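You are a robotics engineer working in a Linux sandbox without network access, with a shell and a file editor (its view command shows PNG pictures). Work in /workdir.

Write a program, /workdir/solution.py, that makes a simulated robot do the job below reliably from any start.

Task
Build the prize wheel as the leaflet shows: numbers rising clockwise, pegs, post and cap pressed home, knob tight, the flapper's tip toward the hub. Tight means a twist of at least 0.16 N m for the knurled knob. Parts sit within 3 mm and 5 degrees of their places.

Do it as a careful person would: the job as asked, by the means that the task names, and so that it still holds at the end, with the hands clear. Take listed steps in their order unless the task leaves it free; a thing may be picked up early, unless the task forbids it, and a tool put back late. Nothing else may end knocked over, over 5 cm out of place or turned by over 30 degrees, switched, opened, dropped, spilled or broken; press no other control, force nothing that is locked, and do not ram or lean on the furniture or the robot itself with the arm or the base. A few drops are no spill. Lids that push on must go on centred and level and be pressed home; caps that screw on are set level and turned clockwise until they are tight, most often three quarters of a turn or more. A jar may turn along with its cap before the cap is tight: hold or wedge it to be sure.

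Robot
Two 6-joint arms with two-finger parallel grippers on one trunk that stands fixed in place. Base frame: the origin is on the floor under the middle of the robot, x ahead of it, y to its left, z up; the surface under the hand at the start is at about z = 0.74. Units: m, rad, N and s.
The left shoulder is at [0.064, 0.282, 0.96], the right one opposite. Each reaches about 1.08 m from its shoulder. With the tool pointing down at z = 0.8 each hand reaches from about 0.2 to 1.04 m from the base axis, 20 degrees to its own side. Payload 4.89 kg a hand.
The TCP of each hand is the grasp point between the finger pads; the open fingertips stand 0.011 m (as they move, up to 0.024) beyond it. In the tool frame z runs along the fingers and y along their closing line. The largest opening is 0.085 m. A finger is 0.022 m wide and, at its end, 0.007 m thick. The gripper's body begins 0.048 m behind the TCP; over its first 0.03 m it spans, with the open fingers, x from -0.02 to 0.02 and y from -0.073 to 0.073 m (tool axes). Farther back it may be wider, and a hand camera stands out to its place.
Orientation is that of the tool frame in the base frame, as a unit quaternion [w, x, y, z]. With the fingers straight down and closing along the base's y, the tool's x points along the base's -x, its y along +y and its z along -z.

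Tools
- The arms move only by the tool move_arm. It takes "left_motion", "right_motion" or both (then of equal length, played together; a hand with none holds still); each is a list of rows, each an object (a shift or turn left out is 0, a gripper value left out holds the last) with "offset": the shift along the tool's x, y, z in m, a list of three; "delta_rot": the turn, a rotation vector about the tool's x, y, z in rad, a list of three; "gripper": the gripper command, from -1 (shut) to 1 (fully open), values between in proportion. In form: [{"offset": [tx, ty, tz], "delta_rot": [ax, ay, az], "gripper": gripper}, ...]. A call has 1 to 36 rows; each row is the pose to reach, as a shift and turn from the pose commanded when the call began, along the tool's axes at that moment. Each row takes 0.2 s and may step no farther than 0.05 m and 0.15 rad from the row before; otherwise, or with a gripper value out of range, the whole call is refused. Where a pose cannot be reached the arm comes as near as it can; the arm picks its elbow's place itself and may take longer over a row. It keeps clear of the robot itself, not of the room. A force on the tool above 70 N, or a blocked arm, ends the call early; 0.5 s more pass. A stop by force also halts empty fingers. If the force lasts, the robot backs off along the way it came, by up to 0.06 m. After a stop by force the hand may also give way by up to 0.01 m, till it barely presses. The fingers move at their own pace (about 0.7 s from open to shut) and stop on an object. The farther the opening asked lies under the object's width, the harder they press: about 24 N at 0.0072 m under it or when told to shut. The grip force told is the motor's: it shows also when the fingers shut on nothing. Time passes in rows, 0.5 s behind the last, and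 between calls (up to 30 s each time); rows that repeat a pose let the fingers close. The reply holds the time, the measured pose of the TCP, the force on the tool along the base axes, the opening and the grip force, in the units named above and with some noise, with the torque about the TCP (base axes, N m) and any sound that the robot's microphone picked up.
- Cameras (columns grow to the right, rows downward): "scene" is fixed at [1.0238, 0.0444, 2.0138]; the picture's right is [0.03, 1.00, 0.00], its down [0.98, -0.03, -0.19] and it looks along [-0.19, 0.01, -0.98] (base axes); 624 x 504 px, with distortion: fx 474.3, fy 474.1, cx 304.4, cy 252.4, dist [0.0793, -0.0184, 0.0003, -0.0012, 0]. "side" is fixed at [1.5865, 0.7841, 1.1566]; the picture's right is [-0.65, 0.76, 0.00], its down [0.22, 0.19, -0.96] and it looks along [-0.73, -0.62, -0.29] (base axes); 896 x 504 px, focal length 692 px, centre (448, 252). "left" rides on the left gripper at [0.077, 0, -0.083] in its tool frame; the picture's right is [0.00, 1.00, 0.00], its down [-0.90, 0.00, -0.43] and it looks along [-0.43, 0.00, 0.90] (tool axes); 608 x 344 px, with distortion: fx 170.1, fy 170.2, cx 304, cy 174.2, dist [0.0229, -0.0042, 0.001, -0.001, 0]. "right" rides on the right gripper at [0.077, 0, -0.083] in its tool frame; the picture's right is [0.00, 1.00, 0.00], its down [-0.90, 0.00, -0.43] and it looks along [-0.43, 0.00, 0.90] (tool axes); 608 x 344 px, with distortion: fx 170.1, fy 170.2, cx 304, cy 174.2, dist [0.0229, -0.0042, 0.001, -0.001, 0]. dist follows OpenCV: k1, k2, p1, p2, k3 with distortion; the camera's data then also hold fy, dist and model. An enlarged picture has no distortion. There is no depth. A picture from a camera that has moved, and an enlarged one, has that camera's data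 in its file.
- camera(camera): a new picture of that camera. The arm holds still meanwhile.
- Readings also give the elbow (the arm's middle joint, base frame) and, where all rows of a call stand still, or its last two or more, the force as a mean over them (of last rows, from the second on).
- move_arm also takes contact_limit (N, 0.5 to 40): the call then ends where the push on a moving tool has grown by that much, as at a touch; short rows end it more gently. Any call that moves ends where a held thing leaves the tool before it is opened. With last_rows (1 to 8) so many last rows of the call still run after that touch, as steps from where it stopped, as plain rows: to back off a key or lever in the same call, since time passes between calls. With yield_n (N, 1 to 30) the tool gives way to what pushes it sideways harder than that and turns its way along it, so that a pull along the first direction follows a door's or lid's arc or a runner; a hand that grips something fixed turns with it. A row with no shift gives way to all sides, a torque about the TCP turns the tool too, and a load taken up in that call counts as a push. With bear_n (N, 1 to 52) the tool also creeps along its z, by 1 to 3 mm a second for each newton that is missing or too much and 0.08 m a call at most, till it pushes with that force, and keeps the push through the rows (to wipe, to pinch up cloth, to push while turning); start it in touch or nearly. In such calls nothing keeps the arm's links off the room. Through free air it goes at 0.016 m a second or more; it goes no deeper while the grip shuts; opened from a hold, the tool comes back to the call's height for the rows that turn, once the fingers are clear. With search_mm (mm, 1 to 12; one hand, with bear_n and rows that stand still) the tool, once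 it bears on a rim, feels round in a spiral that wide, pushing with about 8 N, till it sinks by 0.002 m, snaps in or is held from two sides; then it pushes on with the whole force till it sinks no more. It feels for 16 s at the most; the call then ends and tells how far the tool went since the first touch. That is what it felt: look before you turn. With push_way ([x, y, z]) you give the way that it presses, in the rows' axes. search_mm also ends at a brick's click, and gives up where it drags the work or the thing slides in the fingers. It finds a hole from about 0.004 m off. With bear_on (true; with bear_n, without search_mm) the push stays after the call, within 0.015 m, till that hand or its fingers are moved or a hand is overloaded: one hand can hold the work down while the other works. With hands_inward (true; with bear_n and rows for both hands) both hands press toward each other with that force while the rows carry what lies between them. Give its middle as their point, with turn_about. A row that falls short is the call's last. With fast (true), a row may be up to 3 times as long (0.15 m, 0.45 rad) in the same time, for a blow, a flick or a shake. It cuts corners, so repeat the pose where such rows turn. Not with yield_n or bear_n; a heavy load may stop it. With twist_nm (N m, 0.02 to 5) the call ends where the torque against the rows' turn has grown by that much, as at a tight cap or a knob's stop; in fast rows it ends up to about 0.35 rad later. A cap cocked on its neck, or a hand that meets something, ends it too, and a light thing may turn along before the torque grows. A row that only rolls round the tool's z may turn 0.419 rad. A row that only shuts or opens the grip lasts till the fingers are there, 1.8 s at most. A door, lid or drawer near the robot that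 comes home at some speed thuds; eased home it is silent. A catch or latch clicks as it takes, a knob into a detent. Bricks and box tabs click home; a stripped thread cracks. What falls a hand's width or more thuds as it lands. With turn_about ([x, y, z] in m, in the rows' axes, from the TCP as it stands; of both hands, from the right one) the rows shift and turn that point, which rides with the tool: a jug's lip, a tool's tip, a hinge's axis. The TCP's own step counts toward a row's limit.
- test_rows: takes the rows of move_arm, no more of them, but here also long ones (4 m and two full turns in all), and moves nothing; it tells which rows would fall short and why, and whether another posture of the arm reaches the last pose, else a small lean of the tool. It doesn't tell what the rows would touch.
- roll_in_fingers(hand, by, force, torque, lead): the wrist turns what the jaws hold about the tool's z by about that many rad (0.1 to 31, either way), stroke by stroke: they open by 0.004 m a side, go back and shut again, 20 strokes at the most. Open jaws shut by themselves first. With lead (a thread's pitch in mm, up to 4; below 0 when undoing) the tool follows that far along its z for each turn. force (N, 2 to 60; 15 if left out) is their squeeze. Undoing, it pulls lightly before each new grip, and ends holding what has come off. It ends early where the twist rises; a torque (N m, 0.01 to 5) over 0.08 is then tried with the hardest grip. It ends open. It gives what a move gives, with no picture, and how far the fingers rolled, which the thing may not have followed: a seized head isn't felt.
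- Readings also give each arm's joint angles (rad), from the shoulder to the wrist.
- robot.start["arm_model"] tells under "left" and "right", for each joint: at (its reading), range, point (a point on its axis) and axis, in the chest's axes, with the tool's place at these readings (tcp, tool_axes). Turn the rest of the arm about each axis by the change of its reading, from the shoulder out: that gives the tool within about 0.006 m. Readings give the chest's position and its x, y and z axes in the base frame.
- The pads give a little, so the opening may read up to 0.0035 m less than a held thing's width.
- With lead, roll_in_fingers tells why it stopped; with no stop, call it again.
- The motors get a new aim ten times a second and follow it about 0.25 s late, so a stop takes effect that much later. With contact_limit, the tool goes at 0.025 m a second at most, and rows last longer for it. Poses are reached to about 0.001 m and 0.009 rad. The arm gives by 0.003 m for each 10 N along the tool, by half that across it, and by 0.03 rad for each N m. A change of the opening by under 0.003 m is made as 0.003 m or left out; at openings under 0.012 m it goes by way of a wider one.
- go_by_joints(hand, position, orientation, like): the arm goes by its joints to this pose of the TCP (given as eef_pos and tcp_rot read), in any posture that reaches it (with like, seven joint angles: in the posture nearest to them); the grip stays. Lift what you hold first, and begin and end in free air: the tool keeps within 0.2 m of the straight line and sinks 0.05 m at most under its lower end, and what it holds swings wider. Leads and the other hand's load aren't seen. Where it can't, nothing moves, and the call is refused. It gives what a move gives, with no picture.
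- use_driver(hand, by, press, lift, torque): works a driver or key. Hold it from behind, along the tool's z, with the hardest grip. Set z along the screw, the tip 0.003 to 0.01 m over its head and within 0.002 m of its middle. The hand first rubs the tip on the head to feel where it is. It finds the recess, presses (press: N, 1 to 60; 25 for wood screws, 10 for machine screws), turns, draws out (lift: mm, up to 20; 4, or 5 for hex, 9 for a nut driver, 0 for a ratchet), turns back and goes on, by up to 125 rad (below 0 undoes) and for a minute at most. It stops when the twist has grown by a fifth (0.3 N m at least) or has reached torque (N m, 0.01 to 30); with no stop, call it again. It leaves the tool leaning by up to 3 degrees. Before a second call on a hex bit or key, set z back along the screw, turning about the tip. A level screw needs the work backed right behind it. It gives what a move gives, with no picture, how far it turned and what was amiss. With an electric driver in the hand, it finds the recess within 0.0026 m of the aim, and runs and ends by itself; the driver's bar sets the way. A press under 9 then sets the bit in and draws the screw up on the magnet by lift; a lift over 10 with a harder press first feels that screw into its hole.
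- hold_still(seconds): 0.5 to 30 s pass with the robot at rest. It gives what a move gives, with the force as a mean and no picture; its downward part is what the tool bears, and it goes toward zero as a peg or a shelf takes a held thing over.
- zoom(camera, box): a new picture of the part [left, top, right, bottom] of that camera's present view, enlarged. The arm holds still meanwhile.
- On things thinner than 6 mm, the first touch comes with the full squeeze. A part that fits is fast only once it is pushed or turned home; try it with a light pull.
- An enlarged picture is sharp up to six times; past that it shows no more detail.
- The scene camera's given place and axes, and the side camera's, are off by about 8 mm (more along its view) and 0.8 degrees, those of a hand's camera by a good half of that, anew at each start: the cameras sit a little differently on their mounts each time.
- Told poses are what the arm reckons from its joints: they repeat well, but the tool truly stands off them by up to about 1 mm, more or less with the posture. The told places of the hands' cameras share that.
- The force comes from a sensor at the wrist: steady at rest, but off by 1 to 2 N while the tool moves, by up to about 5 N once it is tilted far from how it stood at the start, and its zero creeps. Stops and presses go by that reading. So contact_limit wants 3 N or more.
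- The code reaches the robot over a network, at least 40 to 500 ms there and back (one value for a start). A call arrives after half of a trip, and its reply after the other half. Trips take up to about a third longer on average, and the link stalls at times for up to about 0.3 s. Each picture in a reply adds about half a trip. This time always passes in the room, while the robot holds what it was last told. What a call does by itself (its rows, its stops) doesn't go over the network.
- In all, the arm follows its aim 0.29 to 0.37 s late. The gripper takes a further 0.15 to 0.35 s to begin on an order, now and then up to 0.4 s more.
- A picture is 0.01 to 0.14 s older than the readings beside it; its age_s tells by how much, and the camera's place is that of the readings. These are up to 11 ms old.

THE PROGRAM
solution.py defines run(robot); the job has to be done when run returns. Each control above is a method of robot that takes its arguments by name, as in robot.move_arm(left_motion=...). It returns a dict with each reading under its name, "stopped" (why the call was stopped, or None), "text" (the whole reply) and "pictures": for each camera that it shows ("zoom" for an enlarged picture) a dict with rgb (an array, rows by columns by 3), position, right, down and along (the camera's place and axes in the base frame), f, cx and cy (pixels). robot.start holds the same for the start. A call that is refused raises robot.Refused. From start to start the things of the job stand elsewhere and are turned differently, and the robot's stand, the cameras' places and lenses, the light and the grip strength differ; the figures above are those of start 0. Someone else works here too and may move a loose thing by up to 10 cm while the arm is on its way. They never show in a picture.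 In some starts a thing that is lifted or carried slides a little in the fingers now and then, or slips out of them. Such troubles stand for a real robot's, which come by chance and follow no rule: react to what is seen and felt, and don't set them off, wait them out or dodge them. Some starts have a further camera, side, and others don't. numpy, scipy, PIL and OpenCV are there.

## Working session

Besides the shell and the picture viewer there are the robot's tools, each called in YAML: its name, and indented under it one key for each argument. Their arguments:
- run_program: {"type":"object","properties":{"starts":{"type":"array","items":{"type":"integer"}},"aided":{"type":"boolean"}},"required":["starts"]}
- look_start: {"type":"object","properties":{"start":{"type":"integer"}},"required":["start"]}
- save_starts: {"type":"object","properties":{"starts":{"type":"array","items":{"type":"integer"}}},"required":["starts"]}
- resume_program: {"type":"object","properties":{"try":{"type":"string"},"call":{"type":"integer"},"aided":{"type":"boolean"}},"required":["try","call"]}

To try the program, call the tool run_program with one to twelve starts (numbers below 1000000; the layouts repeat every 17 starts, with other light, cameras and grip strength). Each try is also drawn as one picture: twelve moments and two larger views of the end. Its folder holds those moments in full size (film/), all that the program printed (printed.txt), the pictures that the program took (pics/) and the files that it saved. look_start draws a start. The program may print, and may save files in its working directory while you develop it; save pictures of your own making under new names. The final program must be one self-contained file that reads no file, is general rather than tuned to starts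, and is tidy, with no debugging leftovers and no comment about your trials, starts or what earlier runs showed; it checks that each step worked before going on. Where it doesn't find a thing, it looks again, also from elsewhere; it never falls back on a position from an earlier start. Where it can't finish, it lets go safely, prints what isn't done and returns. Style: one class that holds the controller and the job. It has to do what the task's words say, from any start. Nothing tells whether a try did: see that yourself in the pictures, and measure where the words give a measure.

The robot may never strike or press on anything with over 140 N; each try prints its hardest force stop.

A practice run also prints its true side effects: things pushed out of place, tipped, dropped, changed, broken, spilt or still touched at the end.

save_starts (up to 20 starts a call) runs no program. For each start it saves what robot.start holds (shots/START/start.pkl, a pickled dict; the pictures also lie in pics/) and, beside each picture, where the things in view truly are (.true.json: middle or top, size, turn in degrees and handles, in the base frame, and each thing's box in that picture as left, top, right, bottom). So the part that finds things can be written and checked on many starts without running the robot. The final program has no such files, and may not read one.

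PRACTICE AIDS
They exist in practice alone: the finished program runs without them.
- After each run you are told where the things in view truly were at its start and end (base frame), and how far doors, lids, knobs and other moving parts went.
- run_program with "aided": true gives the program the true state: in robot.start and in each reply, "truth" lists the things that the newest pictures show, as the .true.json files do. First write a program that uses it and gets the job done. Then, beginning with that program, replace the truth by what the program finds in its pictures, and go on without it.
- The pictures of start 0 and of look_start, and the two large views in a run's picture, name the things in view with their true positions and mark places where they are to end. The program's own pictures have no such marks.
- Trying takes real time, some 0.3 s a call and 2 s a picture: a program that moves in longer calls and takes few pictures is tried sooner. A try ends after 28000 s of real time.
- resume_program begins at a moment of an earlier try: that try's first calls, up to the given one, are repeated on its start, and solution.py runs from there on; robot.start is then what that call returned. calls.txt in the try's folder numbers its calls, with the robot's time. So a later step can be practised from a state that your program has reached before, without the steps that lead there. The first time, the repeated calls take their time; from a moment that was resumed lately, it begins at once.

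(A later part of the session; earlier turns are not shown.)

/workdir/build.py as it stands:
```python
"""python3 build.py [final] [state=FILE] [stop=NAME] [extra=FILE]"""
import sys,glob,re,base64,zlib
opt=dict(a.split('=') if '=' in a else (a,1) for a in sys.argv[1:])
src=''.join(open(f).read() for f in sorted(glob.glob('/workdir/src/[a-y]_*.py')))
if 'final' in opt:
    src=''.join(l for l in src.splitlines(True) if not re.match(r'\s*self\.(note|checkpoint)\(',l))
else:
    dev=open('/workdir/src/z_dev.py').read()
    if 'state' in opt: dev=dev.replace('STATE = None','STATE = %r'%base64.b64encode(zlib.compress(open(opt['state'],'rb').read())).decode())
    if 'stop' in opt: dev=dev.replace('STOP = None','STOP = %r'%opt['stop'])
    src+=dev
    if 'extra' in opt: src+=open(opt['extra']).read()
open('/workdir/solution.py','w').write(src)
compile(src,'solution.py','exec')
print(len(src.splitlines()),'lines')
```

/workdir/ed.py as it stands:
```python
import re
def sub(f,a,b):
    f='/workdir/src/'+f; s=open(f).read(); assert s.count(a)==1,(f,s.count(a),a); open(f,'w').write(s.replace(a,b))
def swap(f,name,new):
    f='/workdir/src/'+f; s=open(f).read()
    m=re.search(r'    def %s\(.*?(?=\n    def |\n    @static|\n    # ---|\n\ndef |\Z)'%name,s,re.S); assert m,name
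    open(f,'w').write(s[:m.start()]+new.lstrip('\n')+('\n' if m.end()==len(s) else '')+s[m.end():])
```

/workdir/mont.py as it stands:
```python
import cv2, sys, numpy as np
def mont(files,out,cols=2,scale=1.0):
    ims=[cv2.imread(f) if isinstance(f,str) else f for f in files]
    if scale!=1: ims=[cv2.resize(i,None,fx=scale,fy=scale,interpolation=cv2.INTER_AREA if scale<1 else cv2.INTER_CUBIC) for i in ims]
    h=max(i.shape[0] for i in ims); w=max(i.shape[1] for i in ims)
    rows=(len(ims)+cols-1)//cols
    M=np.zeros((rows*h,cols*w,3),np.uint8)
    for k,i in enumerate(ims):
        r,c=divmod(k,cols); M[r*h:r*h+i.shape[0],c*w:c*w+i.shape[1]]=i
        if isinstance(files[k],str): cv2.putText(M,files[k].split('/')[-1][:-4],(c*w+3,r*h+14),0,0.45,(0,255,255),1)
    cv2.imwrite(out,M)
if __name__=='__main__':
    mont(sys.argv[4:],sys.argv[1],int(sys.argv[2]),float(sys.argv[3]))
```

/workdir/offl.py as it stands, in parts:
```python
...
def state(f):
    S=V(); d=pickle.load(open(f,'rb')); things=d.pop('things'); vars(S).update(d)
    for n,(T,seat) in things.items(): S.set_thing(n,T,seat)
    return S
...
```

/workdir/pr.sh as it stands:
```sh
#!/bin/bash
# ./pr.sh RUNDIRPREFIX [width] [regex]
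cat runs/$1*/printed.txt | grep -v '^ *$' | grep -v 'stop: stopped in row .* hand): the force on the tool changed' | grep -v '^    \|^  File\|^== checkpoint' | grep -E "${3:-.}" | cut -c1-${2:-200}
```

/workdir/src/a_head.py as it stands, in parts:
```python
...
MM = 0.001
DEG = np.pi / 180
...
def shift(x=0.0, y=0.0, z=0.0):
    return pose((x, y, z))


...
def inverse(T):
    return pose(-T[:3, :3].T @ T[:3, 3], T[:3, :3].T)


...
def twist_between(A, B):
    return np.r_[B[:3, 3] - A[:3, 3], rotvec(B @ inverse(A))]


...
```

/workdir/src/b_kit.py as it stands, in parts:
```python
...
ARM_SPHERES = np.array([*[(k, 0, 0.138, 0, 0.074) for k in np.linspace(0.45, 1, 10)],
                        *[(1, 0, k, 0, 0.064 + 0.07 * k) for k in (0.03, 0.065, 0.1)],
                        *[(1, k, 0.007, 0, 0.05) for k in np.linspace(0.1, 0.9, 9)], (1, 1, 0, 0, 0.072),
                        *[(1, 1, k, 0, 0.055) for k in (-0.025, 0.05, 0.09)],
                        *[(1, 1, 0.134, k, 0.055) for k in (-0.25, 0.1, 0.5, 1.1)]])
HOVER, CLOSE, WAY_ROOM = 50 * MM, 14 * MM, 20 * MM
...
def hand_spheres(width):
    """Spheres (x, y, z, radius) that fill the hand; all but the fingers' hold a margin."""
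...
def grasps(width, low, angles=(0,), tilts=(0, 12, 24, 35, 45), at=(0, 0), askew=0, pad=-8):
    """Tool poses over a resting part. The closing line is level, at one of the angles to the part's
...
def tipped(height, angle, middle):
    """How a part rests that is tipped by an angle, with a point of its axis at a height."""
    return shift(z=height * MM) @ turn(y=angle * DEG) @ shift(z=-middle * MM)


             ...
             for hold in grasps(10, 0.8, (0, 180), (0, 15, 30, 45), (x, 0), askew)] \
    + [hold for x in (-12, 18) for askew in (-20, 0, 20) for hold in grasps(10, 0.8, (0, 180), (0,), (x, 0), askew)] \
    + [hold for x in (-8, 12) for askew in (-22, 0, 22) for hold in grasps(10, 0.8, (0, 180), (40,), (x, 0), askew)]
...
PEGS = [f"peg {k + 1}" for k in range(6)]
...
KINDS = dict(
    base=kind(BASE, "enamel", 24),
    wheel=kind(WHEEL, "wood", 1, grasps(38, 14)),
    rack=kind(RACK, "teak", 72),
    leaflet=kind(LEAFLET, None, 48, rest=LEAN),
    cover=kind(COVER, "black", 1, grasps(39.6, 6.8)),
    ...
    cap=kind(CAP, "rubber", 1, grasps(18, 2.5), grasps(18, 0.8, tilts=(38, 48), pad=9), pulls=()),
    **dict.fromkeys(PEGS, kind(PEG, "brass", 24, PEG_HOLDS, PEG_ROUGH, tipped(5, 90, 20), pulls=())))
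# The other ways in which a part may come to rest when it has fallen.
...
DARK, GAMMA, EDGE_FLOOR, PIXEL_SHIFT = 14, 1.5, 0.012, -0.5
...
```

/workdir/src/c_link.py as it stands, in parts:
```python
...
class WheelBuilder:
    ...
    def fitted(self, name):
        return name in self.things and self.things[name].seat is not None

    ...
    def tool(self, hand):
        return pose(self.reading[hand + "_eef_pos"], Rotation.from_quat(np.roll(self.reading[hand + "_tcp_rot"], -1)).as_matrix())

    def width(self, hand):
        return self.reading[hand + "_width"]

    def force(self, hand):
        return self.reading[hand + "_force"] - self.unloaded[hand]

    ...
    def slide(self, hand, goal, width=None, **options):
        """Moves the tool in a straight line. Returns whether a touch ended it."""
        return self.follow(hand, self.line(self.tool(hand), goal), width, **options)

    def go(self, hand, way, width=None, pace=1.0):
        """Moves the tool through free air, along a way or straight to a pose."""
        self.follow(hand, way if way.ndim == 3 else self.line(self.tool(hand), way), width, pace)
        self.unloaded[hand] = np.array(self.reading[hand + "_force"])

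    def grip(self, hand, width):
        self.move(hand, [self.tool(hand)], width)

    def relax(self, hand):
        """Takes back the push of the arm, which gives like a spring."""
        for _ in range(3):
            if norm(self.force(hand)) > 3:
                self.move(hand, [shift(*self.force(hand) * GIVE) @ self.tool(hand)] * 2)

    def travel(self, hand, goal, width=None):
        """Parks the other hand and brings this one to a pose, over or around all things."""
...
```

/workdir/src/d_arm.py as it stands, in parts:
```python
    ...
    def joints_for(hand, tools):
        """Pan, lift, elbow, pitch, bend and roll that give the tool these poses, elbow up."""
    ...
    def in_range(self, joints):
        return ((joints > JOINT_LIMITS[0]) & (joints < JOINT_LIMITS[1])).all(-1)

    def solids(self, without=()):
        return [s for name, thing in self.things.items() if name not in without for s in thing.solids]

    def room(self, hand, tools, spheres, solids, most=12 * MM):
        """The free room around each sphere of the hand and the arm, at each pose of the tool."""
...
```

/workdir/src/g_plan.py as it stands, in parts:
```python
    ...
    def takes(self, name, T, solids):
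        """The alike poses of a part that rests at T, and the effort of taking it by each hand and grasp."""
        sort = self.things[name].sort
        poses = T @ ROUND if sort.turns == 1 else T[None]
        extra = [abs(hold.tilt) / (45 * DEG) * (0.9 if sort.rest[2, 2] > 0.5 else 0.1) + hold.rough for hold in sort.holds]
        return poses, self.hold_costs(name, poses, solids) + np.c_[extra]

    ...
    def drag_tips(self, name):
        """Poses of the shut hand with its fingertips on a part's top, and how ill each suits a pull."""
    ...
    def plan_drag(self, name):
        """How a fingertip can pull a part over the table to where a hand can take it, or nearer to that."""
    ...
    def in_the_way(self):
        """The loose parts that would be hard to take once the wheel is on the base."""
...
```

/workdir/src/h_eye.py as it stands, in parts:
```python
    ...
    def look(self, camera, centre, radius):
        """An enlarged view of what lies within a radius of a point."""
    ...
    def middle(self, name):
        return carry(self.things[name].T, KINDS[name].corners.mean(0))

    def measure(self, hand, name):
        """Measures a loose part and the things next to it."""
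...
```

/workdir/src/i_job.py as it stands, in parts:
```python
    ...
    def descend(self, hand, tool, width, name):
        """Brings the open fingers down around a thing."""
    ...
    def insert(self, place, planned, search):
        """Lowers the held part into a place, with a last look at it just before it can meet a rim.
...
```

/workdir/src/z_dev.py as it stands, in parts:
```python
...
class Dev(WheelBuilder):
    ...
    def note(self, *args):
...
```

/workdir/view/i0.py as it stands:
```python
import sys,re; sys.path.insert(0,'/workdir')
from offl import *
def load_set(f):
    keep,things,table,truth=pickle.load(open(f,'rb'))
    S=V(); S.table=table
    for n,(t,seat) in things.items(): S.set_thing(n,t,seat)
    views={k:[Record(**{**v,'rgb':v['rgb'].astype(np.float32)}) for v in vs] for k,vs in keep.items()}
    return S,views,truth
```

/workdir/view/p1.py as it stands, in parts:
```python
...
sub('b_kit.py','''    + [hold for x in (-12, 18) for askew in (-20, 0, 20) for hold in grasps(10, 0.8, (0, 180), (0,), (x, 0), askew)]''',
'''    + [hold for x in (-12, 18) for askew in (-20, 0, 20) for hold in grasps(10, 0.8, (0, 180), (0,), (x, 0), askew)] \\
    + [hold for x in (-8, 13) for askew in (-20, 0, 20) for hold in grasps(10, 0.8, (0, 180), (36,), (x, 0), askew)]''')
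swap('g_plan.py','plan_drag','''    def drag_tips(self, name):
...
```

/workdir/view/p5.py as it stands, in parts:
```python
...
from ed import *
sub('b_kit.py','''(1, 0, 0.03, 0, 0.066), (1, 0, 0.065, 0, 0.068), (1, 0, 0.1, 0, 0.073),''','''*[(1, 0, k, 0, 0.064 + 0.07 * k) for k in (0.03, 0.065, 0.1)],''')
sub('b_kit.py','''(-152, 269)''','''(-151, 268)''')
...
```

```bash
cd /workdir && cat > /tmp/e4.py <<'E'
import sys; sys.path.insert(0,'/workdir')
from ed import *
sub('b_kit.py''','''for hold in grasps(10, 0.8, (0, 180), (0,), (x, 0), askew)] \\
    + [hold for x in (-8, 12) for askew in (-22, 0, 22) for hold in grasps(10, 0.8, (0, 180), (40,), (x, 0), askew)]''','''for hold in grasps(10, 0.8, (0, 180), (0,), (x, 0), askew)]''')
sub('b_kit.py','''tipped(5, 90, 20), pulls=())))''','''tipped(5, 90, 20), pulls=(0, 180))))''')
E
cp -r src old/src_0515; python3 /tmp/e4.py; cat > view/l2.py <<'E'
from i0 import *
for run in ('033_start111','033_start128','033_start94','028_start43','027_start26','029_start60'):
  fs=sorted(glob.glob(f'runs/{run}/state*.pkl'))
  for f in fs[1:5]:
    S=state(f)
    if S.table is None or S.fitted('wheel') or not S.fitted('bearing') and run!='027_start26': continue
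    S.doubt=0
    name=max(PEGS,key=lambda n:S.things[n].T[0,3] if n in S.things else 0)
    T=S.things[name].T; solids=S.solids([name])
    if T[0,3]<0.98: continue
    m=S.plan_drag(name)
    tips,dem=S.drag_tips(name)
    sph=hand_spheres(0)
    ok=S.in_range(S.joints_for('right',tips))
    r=S.room('right',tips[ok],sph,solids,0.05)[:,len(sph):].min(1)
    line=f'{f[5:]} {T[:2,3]/MM} h{np.arctan2(T[1,2],T[0,2])/DEG:.0f} best arm room {r.max()/MM:.1f} take {S.takes(name,T,solids)[1].min():.1f}'
    if hasattr(m,'step'):
        line+=f' DRAG {m.step[:2,3]} cost {m.cost:.1f} tilt {np.arccos(-m.tool[2,2])/DEG:.0f} dir {np.arctan2(m.tool[1,2],m.tool[0,2])/DEG:.0f} room {S.room(m.hand,m.tool[None],sph,solids,0.05)[0,len(sph):].min()/MM:.1f}'
    print(line, S.in_the_way())
E
python3 view/l2.py
```

```text
033_start111/state0058.pkl [1006.894 -141.769] h45 best arm room 3.8 take 11.4 DRAG [-0.049 -0.05 ] cost 7.3 tilt 36 dir 15 room 3.3 ['peg 2']
033_start111/state0079.pkl [1011.758 -143.803] h33 best arm room -2.0 take inf DRAG [-0.038 -0.024] cost 14.9 tilt 36 dir 15 room -3.8 ['peg 1']
033_start111/state0097.pkl [1011.726 -143.792] h33 best arm room -1.4 take inf DRAG [-0.038 -0.024] cost 14.7 tilt 36 dir 15 room -3.2 ['peg 1']
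033_start111/state0115.pkl [1011.758 -143.811] h33 best arm room -1.1 take inf DRAG [-0.038 -0.024] cost 14.6 tilt 36 dir 15 room -3.0 ['peg 1']
033_start128/state0066.pkl [1007.428 -140.888] h44 best arm room 3.6 take 11.2 DRAG [-0.05  -0.049] cost 7.3 tilt 36 dir 15 room 3.0 ['peg 1']
033_start128/state0088.pkl [1049.456 -119.924] h-151 best arm room -1.8 take inf DRAG [-0.039 -0.022] cost 14.7 tilt 36 dir 15 room -3.6 ['peg 5']
033_start128/state0091.pkl [1009.781 -140.161] h30 best arm room -1.2 take inf DRAG [-0.039 -0.023] cost 14.5 tilt 36 dir 15 room -2.8 ['peg 5']
033_start128/state0110.pkl [1049.483 -119.887] h-151 best arm room -1.3 take inf DRAG [-0.039 -0.022] cost 14.5 tilt 36 dir 15 room -3.1 ['peg 5']
033_start94/state0058.pkl [1007.646 -139.044] h46 best arm room 2.5 take inf DRAG [-0.049 -0.05 ] cost 7.6 tilt 36 dir 15 room 1.7 ['peg 2']
028_start43/state0058.pkl [1007.234 -138.748] h45 best arm room 2.5 take 11.7 DRAG [-0.05  -0.049] cost 7.6 tilt 36 dir 15 room 1.8 ['peg 1']
028_start43/state0080.pkl [1005.629 -132.981] h34 best arm room 1.5 take inf DRAG [-0.037 -0.025] cost 13.9 tilt 36 dir 15 room -0.4 ['peg 1']
028_start43/state0100.pkl [1005.876 -129.573] h18 best arm room -0.7 take inf DRAG [-0.043 -0.014] cost 15.0 tilt 47 dir 30 room -3.0 ['peg 2']
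028_start43/state0120.pkl [1008.184 -131.167] h17 best arm room -2.7 take inf DRAG [-0.043 -0.013] cost 16.1 tilt 47 dir 30 room -5.1 ['peg 2']
027_start26/state0064.pkl [1007.329 -137.997] h45 best arm room 3.6 take 11.8 DRAG [-0.05  -0.049] cost 7.4 tilt 36 dir 15 room 2.8 ['peg 1']
027_start26/state0083.pkl [1007.38  -138.033] h45 best arm room 3.6 take inf DRAG [-0.049 -0.05 ] cost 7.4 tilt 36 dir 15 room 2.8 ['peg 1']
027_start26/state0102.pkl [1007.443 -138.125] h46 best arm room 3.6 take inf DRAG [-0.049 -0.05 ] cost 7.4 tilt 36 dir 15 room 2.8 ['peg 1']
027_start26/state0121.pkl [1007.329 -138.024] h45 best arm room 3.6 take inf DRAG [-0.049 -0.049] cost 7.4 tilt 36 dir 15 room 2.8 ['peg 1']
029_start60/state0098.pkl [1008.732 -137.28 ] h46 best arm room 1.1 take inf DRAG [-0.048 -0.051] cost 14.0 tilt 36 dir 15 room -0.1 ['peg 1']
```

```bash
cd /workdir && python3 build.py state=runs/033_start111/state0058.pkl stop=wheel
```

```text
1890 lines
```

resume_program:
  try: "033_start111"
  call: 58

```text
start 111: the program ran to its end; ended at 998 s after 476 calls; force stops 0; side effects: none; picture: runs/034_start111/film.png
truly, at the start (base frame, m): thrust bearing middle [0.991, -0.019, 0.745], turned -81.0 degrees; wooden wheel middle [0.918, -0.498, 0.752], turned -18.0 degrees; red segment middle [0.826, 0.111, 0.746], turned -89.0 degrees; yellow segment middle [0.668, 0.29, 0.746], turned -16.0 degrees; green segment middle [0.845, 0.319, 0.746], turned 87.0 degrees; white segment middle [1.039, 0.219, 0.746], turned -9.0 degrees; blue segment middle [0.964, 0.07, 0.746], turned -172.0 degrees; orange segment middle [0.933, 0.198, 0.746], turned 106.0 degrees; hub cover middle [0.666, -0.574, 0.748], turned 56.0 degrees; red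 flapper middle [0.72, 0.162, 0.745], turned -40.0 degrees; brass peg middle [0.738, -0.269, 0.745], turned -112.0 degrees; brass peg middle [0.654, -0.453, 0.745], turned -113.0 degrees; brass peg middle [0.667, -0.371, 0.745], turned 85.0 degrees; brass peg middle [0.593, -0.464, 0.745], turned -94.0 degrees; brass peg middle [1.02, -0.126, 0.745], turned 44.0 degrees; brass peg middle [0.645, -0.238, 0.745], turned 133.0 degrees
truly, at the end (base frame, m): thrust bearing middle [0.841, -0.14, 0.767], turned -67.0 degrees; wooden wheel middle [0.84, -0.14, 0.784], turned 12.0 degrees; red segment middle [0.826, 0.111, 0.746], turned -89.0 degrees; yellow segment middle [0.668, 0.29, 0.746], turned -16.0 degrees; green segment middle [0.845, 0.319, 0.746], turned 87.0 degrees; white segment middle [1.039, 0.219, 0.746], turned -9.0 degrees; blue segment middle [0.964, 0.07, 0.746], turned -172.0 degrees; orange segment middle [0.933, 0.198, 0.746], turned 106.0 degrees; hub cover middle [0.666, -0.574, 0.748], turned 56.0 degrees; red flapper middle [0.72, 0.162, 0.745], turned -40.0 degrees; brass peg middle [0.738, -0.269, 0.745], turned -112.0 degrees; brass peg middle [0.654, -0.453, 0.745], turned -113.0 degrees; brass peg middle [0.667, -0.371, 0.745], turned 85.0 degrees; brass peg middle [0.593, -0.464, 0.745], turned -94.0 degrees; brass peg middle [0.648, -0.012, 0.745], turned 3.0 degrees; brass peg middle [0.645, -0.238, 0.745], turned 133.0 degrees
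the tool changed by as much as was asked; the commanded pose now l
[526 977s] down wheel 40.12 [ 0.1 -1.   0.9] [ 0.36  0.19 40.12  0.66  2.94 -4.9 ]
   stop: stopped in row 6 (right hand): it sank and bears again, or is held from two sides; the commanded pose is now t
   stop: stopped in row 2 (right hand): the force on the tool changed by as much as was asked; the commanded pose now l
[528 990s] searched wheel 0.01345 [0.3 0.2 2.4] [  0.16  -1.91   0.02   8.48 -10.13   5.01]
[534 997s] locate wheel 0.9997 (839.1 -142.0 31.7 h102.0 t0.0) v054
== checkpoint 534 real 881
real 881 s, 534 calls
```

```bash
cd /workdir; ./pr.sh 034 190 | grep -v checkpoint
```

```text
[58 103s] plan peg 2 right DRAG [-0.05 -0.05] cost 7.3
[61 115s] locate peg 2 0.8146 (1006.1 -139.9 4.9 h43.4 t90.0) v006
[68 131s] work base 0.893 (839.7 -141.7 -0.3 h90.3 t0.0)
[69 131s] locate leaflet 0.9999 (611.6 -119.7 -0.1 h-0.3 t61.0) v007
[79 131s] plan peg 2 right DRAG [-0.05 -0.05] cost 7.2
[81 150s] locate peg 2 0.8156 (1005.3 -139.5 4.9 h42.9 t90.0) v008
[88 165s] work base 0.8675 (839.7 -141.7 -0.3 h90.3 t0.0)
[89 165s] locate leaflet 0.9947 (611.5 -119.8 -0.2 h-0.3 t61.0) v009
[99 165s] plan peg 2 right DRAG [-0.05 -0.05] cost 7.1
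[101 185s] locate peg 2 0.8457 (1004.9 -139.6 4.9 h43.2 t90.0) v010
[108 202s] work base 0.8916 (839.6 -141.8 -0.3 h90.3 t0.0)
[109 202s] locate leaflet 0.9972 (611.4 -119.9 -0.2 h-0.3 t61.0) v011
[119 202s] plan peg 2 right DRAG [-0.05 -0.05] cost 7.0
[121 221s] locate peg 2 0.8379 (1004.6 -140.0 4.9 h43.0 t90.0) v012
[128 237s] work base 0.8965 (839.7 -141.7 -0.3 h90.3 t0.0)
[129 237s] locate leaflet 0.9973 (611.3 -119.9 -0.3 h-0.3 t61.0) v013
[139 237s] plan peg 2 right DRAG [-0.05 -0.05] cost 7.0
[141 258s] locate peg 2 0.909 (1004.4 -140.2 4.8 h42.9 t90.0) v014
[148 274s] work base 0.8966 (839.7 -141.7 -0.3 h90.3 t0.0)
[149 274s] locate leaflet 0.9999 (611.3 -119.9 -0.4 h-0.3 t61.0) v015
[159 274s] plan peg 2 right DRAG [-0.05 -0.05] cost 6.9
[161 294s] locate peg 2 0.8773 (1004.3 -140.3 4.8 h42.7 t90.0) v016
[168 310s] work base 0.8963 (839.7 -141.7 -0.3 h90.3 t0.0)
[169 310s] locate leaflet 1 (611.2 -119.9 -0.4 h-0.3 t61.0) v017
[179 310s] plan peg 2 right DRAG [-0.05 -0.05] cost 6.9
[181 331s] locate peg 2 0.8749 (1004.1 -140.9 4.8 h43.1 t90.0) v018
[188 347s] work base 0.8914 (839.7 -141.7 -0.3 h90.3 t0.0)
[189 347s] locate leaflet 0.9895 (611.3 -119.8 -0.5 h-0.3 t61.0) v019
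[199 347s] plan peg 2 right DRAG [-0.05 -0.05] cost 6.8
[201 368s] locate peg 2 0.9051 (1004.3 -141.5 4.9 h44.1 t90.0) v020
[208 384s] work base 0.8957 (839.7 -141.7 -0.3 h90.3 t0.0)
[209 384s] locate leaflet 0.9998 (611.1 -119.9 -0.5 h-0.3 t61.0) v021
[219 384s] plan peg 2 right DRAG [-0.05 -0.05] cost 6.7
[221 405s] locate peg 2 0.8198 (1003.7 -142.1 4.9 h44.4 t90.0) v022
[228 421s] work base 0.894 (839.7 -141.7 -0.3 h90.3 t0.0)
[229 421s] locate leaflet 0.9998 (611.1 -119.8 -0.6 h-0.3 t61.0) v023
[239 421s] plan peg 2 right DRAG [-0.05 -0.05] cost 6.6
[241 443s] locate peg 2 0.9298 (1003.3 -142.3 4.9 h44.1 t90.0) v024
[248 459s] work base 0.8911 (839.7 -141.7 -0.3 h90.3 t0.0)
[249 459s] locate leaflet 1 (611.1 -119.9 -0.7 h-0.3 t61.0) v025
[259 459s] plan peg 2 right DRAG [-0.05 -0.05] cost 6.5
[261 480s] locate peg 2 0.866 (1002.8 -143.2 4.8 h44.3 t90.0) v026
[268 496s] work base 0.8934 (839.7 -141.8 -0.3 h90.3 t0.0)
[269 496s] locate leaflet 0.9999 (611.1 -119.8 -0.7 h-0.3 t61.0) v027
[279 496s] plan peg 2 right DRAG [-0.05 -0.05] cost 6.5
[281 518s] locate peg 2 0.8293 (1002.4 -143.5 4.9 h43.9 t90.0) v028
[288 533s] work base 0.8978 (839.7 -141.7 -0.3 h90.3 t0.0)
[289 533s] locate leaflet 0.9999 (611.1 -119.9 -0.8 h-0.3 t61.0) v029
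[299 533s] plan peg 2 right DRAG [-0.03 -0.03] cost 6.4
[301 555s] locate peg 2 0.8395 (1001.8 -144.0 4.8 h44.1 t90.0) v030
[308 571s] work base 0.8854 (839.7 -141.8 -0.3 h90.3 t0.0)
[309 571s] locate leaflet 0.9998 (611.0 -119.8 -0.8 h-0.3 t61.0) v031
[319 571s] plan peg 2 right DRAG [-0.03 -0.03] cost 6.4
[321 591s] locate peg 2 0.8902 (1001.9 -144.6 4.9 h44.5 t90.0) v032
[328 606s] work base 0.9099 (839.7 -141.7 -0.3 h90.3 t0.0)
[329 606s] locate leaflet 0.9998 (611.0 -119.9 -0.9 h-0.3 t61.0) v033
[339 606s] plan peg 2 right DRAG [-0.03 -0.03] cost 6.4
[341 631s] locate peg 2 0.8783 (1001.5 -144.6 4.9 h44.6 t90.0) v034
[348 646s] work base 0.8981 (839.6 -141.8 -0.3 h90.3 t0.0)
[349 646s] locate leaflet 0.9999 (611.0 -119.8 -0.9 h-0.3 t61.0) v035
[359 646s] plan peg 2 right DRAG [-0.03 -0.03] cost 6.3
[361 671s] locate peg 2 0.863 (1000.9 -145.1 4.8 h44.7 t90.0) v036
[368 687s] work base 0.8939 (839.7 -141.7 -0.3 h90.3 t0.0)
[369 687s] locate leaflet 0.9999 (610.9 -119.9 -1.0 h-0.3 t61.0) v037
[379 687s] plan peg 2 right DRAG [-0.03 -0.03] cost 6.3
[381 710s] locate peg 2 0.8932 (1001.1 -145.4 4.9 h44.7 t90.0) v038
[388 726s] work base 0.889 (839.7 -141.7 -0.3 h90.3 t0.0)
[389 726s] locate leaflet 0.9999 (610.8 -119.9 -1.0 h-0.3 t61.0) v039
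[399 726s] plan peg 2 right DRAG [-0.03 -0.03] cost 6.3
[401 750s] locate peg 2 0.8218 (1000.7 -145.6 4.9 h44.9 t90.0) v040
[408 765s] work base 0.8788 (839.7 -141.7 -0.3 h90.3 t0.0)
[409 765s] locate leaflet 1 (610.8 -120.0 -1.1 h-0.3 t61.0) v041
[419 765s] plan peg 2 right DRAG [-0.03 -0.03] cost 6.2
[421 786s] locate peg 2 0.8532 (1000.4 -145.9 4.9 h44.8 t90.0) v042
[428 802s] work base 0.8813 (839.7 -141.7 -0.3 h90.3 t0.0)
[429 802s] locate leaflet 0.9999 (610.7 -119.9 -1.1 h-0.3 t61.0) v043
[439 802s] plan peg 2 right DRAG [-0.03 -0.03] cost 6.2
[441 821s] locate peg 2 0.873 (1000.0 -146.5 4.8 h45.0 t90.0) v044
[448 836s] work base 0.8878 (839.7 -141.7 -0.3 h90.3 t0.0)
[449 836s] locate leaflet 0.9998 (610.7 -119.9 -1.1 h-0.3 t61.0) v045
[459 836s] plan peg 2 right DRAG [-0.03 -0.03] cost 6.2
[461 855s] locate peg 2 0.8892 (1000.1 -146.5 4.9 h45.0 t90.0) v046
[468 870s] work base 0.8919 (839.6 -141.7 -0.3 h90.3 t0.0)
[469 870s] locate leaflet 0.9971 (610.6 -119.9 -1.2 h-0.3 t61.0) v047
[479 870s] plan peg 2 right DRAG [-0.03 -0.03] cost 6.2
[481 889s] locate peg 2 0.8445 (999.7 -146.9 4.8 h44.8 t90.0) v048
[488 904s] work base 0.8819 (839.7 -141.7 -0.3 h90.3 t0.0)
[489 904s] locate leaflet 0.9999 (610.6 -119.9 -1.2 h-0.3 t61.0) v049
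[499 904s] plan peg 2 right rough tilt 45 w10 cost 5.6 turn 0 [0.65 0.01]
[502 925s] locate peg 2 0.9538 (999.4 -146.9 4.8 h44.9 t90.0) v050
[504 929s] at grasp [-0.45 -0.35  0.82  2.33 -1.84 -6.77] [0.3 0.  0. ]
[505 931s] grip 0.01 0.01 [ 0.3 -0.4  0.9]
[510 946s] laid peg 2 0.6481
[512 950s] plan wheel right  tilt 0 w38 cost 0.0 turn 0 
[514 955s] locate wheel 0.9714 (917.6 -499.7 -0.0 h11.4 t0.0) v051
[516 958s] at grasp [ 0.37  0.84 -0.3   4.75  5.43 -1.06] [0.1 0.3 0.6]
[517 961s] grip 0.0381 0.038 [-0.1  0.   0.6]
[521 968s] load wheel 0.9896 (838.7 -141.2 91.2 h15.8 t0.1) v052 [ 0.41 -0.52  0.47 -0.43  0.96 -0.07]
[522 970s] down wheel 38.99 [ 0.2 -0.2  0.1] [ 0.48 -0.41 38.98 -4.11  0.14  3.04]
[525 974s] load wheel 1 (838.6 -140.5 92.5 h15.1 t0.3) v053 [-0.03 -0.29 -0.14 -1.39  1.97  0.07]
[526 977s] down wheel 40.12 [ 0.1 -1.   0.9] [ 0.36  0.19 40.12  0.66  2.94 -4.9 ]
   stop: stopped in row 6 (right hand): it sank and bears again, or is held from two sides; the commanded pose is now t
[528 990s] searched wheel 0.01345 [0.3 0.2 2.4] [  0.16  -1.91   0.02   8.48 -10.13   5.01]
[534 997s] locate wheel 0.9997 (839.1 -142.0 31.7 h102.0 t0.0) v054
real 881 s, 534 calls
```

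```bash
cd /workdir && cp old/src_0515/b_kit.py src/b_kit.py && cat > view/pinch.py <<'E'


X, ASKEW, TILT, TOUCH, STEPWISE = -8, -22, 40, True, True


class Pinch(Dev):
    def shot(self, tag):
        v = self.look("right", self.middle(self.name), 0.03)
        im = np.clip(np.maximum(v.rgb, 0) ** (1 / GAMMA) * 255 * 1.6 - 14, 0, 255).astype(np.uint8)[:, :, ::-1]
        self.shots += 1
        cv2.imwrite("p%02d_%s.jpg" % (self.shots, tag), im)

    def build(self):
        hand = "right"
        name = self.name = max(PEGS, key=lambda n: self.things[n].T[0, 3])
        def tool_for():
            spot = self.things[name].T @ inverse(KINDS[name].rest)
            return [spot @ h.tool for h in grasps(10, 0.8, (0, 180), (TILT,), (X, 0), ASKEW) if (spot @ h.tool)[0, 2] > 0 and (spot @ h.tool)[2, 0] > 0][0]
        self.travel(hand, shift(z=HOVER) @ tool_for(), 0.035)
        self.measure(hand, name)
        tool = tool_for()
        print("arm room", self.room(hand, tool[None], hand_spheres(0.02), self.solids([name]), 0.05)[0, -len(ARM_SPHERES):].min() / MM)
        self.descend(hand, tool, 0.028, name)
        if TOUCH:
            hit = self.slide(hand, shift(z=-4 * MM) @ tool, contact_limit=3)
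            self.note("touch", hit, twist_between(tool, self.tool(hand)) / MM, self.force(hand))
            self.relax(hand)
        self.shot("open")
        for w in (0.018, 0.014, 0.011, 0.007, 0) if STEPWISE else (0,):
            self.grip(hand, w)
            self.note("grip", w, self.width(hand), self.reading["right_finger_force"], twist_between(tool, self.tool(hand)) / MM, self.force(hand))
            self.shot("w%d" % (w * 1000))
        self.go(hand, shift(-0.02, -0.02, 0.01) @ self.tool(hand), pace=0.3)
        self.note("pulled", self.width(hand), self.force(hand))
        self.shot("pulled")


Dev = Pinch
E
python3 build.py state=runs/033_start111/state0058.pkl extra=view/pinch.py
```

```text
1929 lines
```

resume_program:
  try: "033_start111"
  call: 58

```text
start 111: the program ran to its end; ended at 136 s after 20 calls; force stops 0; side effects: wheel peg is still touched; picture: runs/035_start111/film.png
truly, at the start (base frame, m): thrust bearing middle [0.991, -0.019, 0.745], turned -81.0 degrees; wooden wheel middle [0.918, -0.498, 0.752], turned -18.0 degrees; red segment middle [0.826, 0.111, 0.746], turned -89.0 degrees; yellow segment middle [0.668, 0.29, 0.746], turned -16.0 degrees; green segment middle [0.845, 0.319, 0.746], turned 87.0 degrees; white segment middle [1.039, 0.219, 0.746], turned -9.0 degrees; blue segment middle [0.964, 0.07, 0.746], turned -172.0 degrees; orange segment middle [0.933, 0.198, 0.746], turned 106.0 degrees; hub cover middle [0.666, -0.574, 0.748], turned 56.0 degrees; red flapper middle [0.72, 0.162, 0.745], turned -40.0 degrees; brass peg middle [0.738, -0.269, 0.745], turned -112.0 degrees; brass peg middle [0.654, -0.453, 0.745], turned -113.0 degrees; brass peg middle [0.667, -0.371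, 0.745], turned 85.0 degrees; brass peg middle [0.593, -0.464, 0.745], turned -94.0 degrees; brass peg middle [1.02, -0.126, 0.745], turned 44.0 degrees; brass peg middle [0.645, -0.238, 0.745], turned 133.0 degrees
truly, at the end (base frame, m): thrust bearing middle [0.84, -0.14, 0.767], turned -67.0 degrees; wooden wheel middle [0.918, -0.498, 0.752], turned -18.0 degrees; red segment middle [0.826, 0.111, 0.746], turned -89.0 degrees; yellow segment middle [0.668, 0.29, 0.746], turned -16.0 degrees; green segment middle [0.845, 0.319, 0.746], turned 87.0 degrees; white segment middle [1.039, 0.219, 0.746], turned -9.0 degrees; blue segment middle [0.964, 0.07, 0.746], turned -172.0 degrees; orange segment middle [0.933, 0.198, 0.746], turned 106.0 degrees; hub cover middle [0.666, -0.574, 0.748], turned 56.0 degrees; red flapper middle [0.72, 0.162, 0.745], turned -40.0 degrees; brass peg middle [0.738, -0.269, 0.745], turned -112.0 degrees; brass peg middle [0.654, -0.453, 0.745], turned -113.0 degrees; brass peg middle [0.593, -0.464, 0.745], turned -94.0 degrees; brass peg middle [1.002, -0.147, 0.753], turned 115.0 degrees; knurled knob middle [0.694, 0.018, 0.749], turned -104.0 degrees; steel post middle [0.675, -0.085, 0.775], turned 90.0 degrees
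 much as was asked; the commanded pose now l
[65 122s] touch True [ 0.34  0.3  -0.53 -4.44 -2.86 -6.53] [ 0.3 -0.1 -0.1]
[67 124s] grip 0.018 0.0181 0.2 [ 0.44  0.5  -0.13 -5.94 -5.05 -7.33] [0.3 0.  0.1]
[69 126s] grip 0.014 0.0141 0.2 [ 0.64  0.6  -0.53 -3.94 -9.2  -4.72] [ 0.2 -0.1 -0.2]
[71 128s] grip 0.011 0.0111 0.7 [  0.74   0.8   -0.13  -3.59 -11.04  -4.84] [0.2 0.2 0.1]
[73 130s] grip 0.007 0.01 8.8 [ 0.94  0.7   0.07 -4.76 -4.83 -4.81] [0.  0.  0.9]
[75 133s] grip 0 0.01 28.8 [ 0.94  0.8   0.07 -4.41 -6.68 -4.93] [ 0.  -0.3  0.7]
[77 135s] pulled 0.01 [0. 0. 0.]
real 22 s, 78 calls
```

```bash
cd /workdir; ./pr.sh 035 190 | grep -v checkpoint; python3 mont.py view/m.png 3 0.85 runs/035_start111/p*.jpg
```

```text
[62 116s] locate peg 2 0.976 (1005.7 -139.5 4.8 h43.4 t90.0) v006
arm room 1.4514459365835979
[64 120s] at grasp [-0.16 -0.4   0.77  2.43  0.35  2.5 ] [ 0.3 -0.2  0.3]
[65 122s] touch True [ 0.34  0.3  -0.53 -4.44 -2.86 -6.53] [ 0.3 -0.1 -0.1]
[67 124s] grip 0.018 0.0181 0.2 [ 0.44  0.5  -0.13 -5.94 -5.05 -7.33] [0.3 0.  0.1]
[69 126s] grip 0.014 0.0141 0.2 [ 0.64  0.6  -0.53 -3.94 -9.2  -4.72] [ 0.2 -0.1 -0.2]
[71 128s] grip 0.011 0.0111 0.7 [  0.74   0.8   -0.13  -3.59 -11.04  -4.84] [0.2 0.2 0.1]
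[73 130s] grip 0.007 0.01 8.8 [ 0.94  0.7   0.07 -4.76 -4.83 -4.81] [0.  0.  0.9]
[75 133s] grip 0 0.01 28.8 [ 0.94  0.8   0.07 -4.41 -6.68 -4.93] [ 0.  -0.3  0.7]
[77 135s] pulled 0.01 [0. 0. 0.]
real 22 s, 78 calls
```

View /workdir/view/m.png

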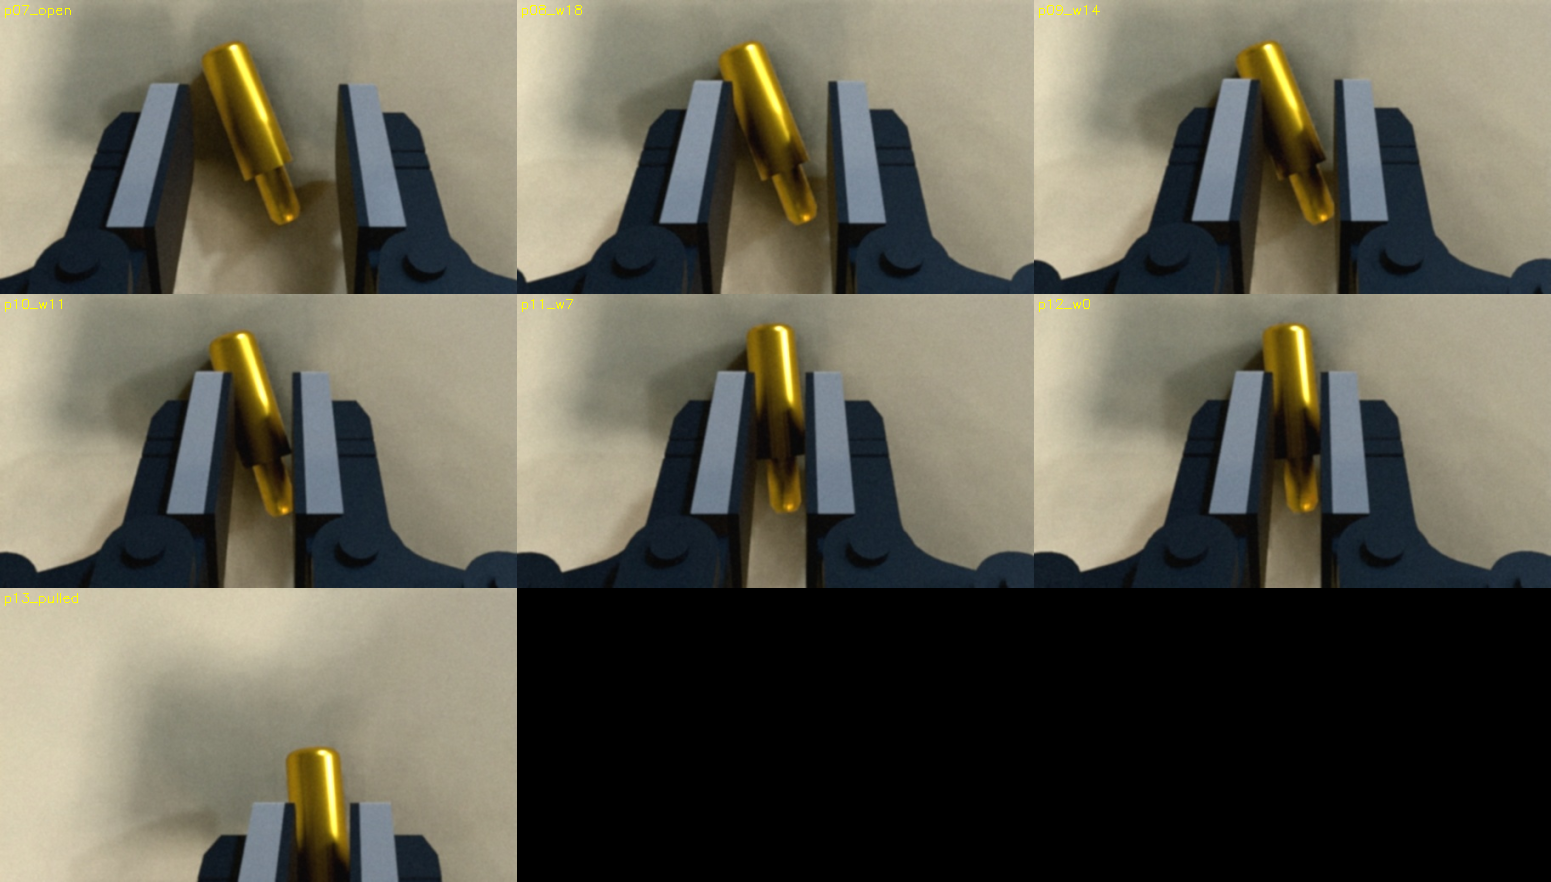

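```bash
cd /workdir && ls src old && wc -l src/*.py && cat view/pinch.py && cat build.py
```

```text
old:
ba.py
det1.py
det2.py
exlib.py
geo.py
metro1.py
metro2.py
metro3.py
metro4.py
metro5.py
metro6.py
offl.py
ortho.py
src
src_0225
src_0400
src_0430
src_0515
src_2200

src:
a_head.py
b_kit.py
c_link.py
d_arm.py
e_fit.py
f_find.py
g_plan.py
h_eye.py
i_job.py
z_dev.py
   222 src/a_head.py
   212 src/b_kit.py
   153 src/c_link.py
   111 src/d_arm.py
   127 src/e_fit.py
   147 src/f_find.py
   178 src/g_plan.py
   316 src/h_eye.py
   336 src/i_job.py
    89 src/z_dev.py
  1891 total


X, ASKEW, TILT, TOUCH, STEPWISE = -8, -22, 40, True, True


class Pinch(Dev):
    def shot(self, tag):
        v = self.look("right", self.middle(self.name), 0.03)
        im = np.clip(np.maximum(v.rgb, 0) ** (1 / GAMMA) * 255 * 1.6 - 14, 0, 255).astype(np.uint8)[:, :, ::-1]
        self.shots += 1
        cv2.imwrite("p%02d_%s.jpg" % (self.shots, tag), im)

    def build(self):
        hand = "right"
        name = self.name = max(PEGS, key=lambda n: self.things[n].T[0, 3])
        def tool_for():
            spot = self.things[name].T @ inverse(KINDS[name].rest)
            return [spot @ h.tool for h in grasps(10, 0.8, (0, 180), (TILT,), (X, 0), ASKEW) if (spot @ h.tool)[0, 2] > 0 and (spot @ h.tool)[2, 0] > 0][0]
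        self.travel(hand, shift(z=HOVER) @ tool_for(), 0.035)
        self.measure(hand, name)
        tool = tool_for()
        print("arm room", self.room(hand, tool[None], hand_spheres(0.02), self.solids([name]), 0.05)[0, -len(ARM_SPHERES):].min() / MM)
        self.descend(hand, tool, 0.028, name)
        if TOUCH:
            hit = self.slide(hand, shift(z=-4 * MM) @ tool, contact_limit=3)
            self.note("touch", hit, twist_between(tool, self.tool(hand)) / MM, self.force(hand))
            self.relax(hand)
        self.shot("open")
        for w in (0.018, 0.014, 0.011, 0.007, 0) if STEPWISE else (0,):
            self.grip(hand, w)
            self.note("grip", w, self.width(hand), self.reading["right_finger_force"], twist_between(tool, self.tool(hand)) / MM, self.force(hand))
            self.shot("w%d" % (w * 1000))
        self.go(hand, shift(-0.02, -0.02, 0.01) @ self.tool(hand), pace=0.3)
        self.note("pulled", self.width(hand), self.force(hand))
        self.shot("pulled")


Dev = Pinch
"""python3 build.py [final] [state=FILE] [stop=NAME] [extra=FILE]"""
import sys,glob,re,base64,zlib
opt=dict(a.split('=') if '=' in a else (a,1) for a in sys.argv[1:])
src=''.join(open(f).read() for f in sorted(glob.glob('/workdir/src/[a-y]_*.py')))
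if 'final' in opt:
    src=''.join(l for l in src.splitlines(True) if not re.match(r'\s*self\.(note|checkpoint)\(',l))
else:
    dev=open('/workdir/src/z_dev.py').read()
    if 'state' in opt: dev=dev.replace('STATE = None','STATE = %r'%base64.b64encode(zlib.compress(open(opt['state'],'rb').read())).decode())
    if 'stop' in opt: dev=dev.replace('STOP = None','STOP = %r'%opt['stop'])
    src+=dev
    if 'extra' in opt: src+=open(opt['extra']).read()
open('/workdir/solution.py','w').write(src)
compile(src,'solution.py','exec')
print(len(src.splitlines()),'lines')
```

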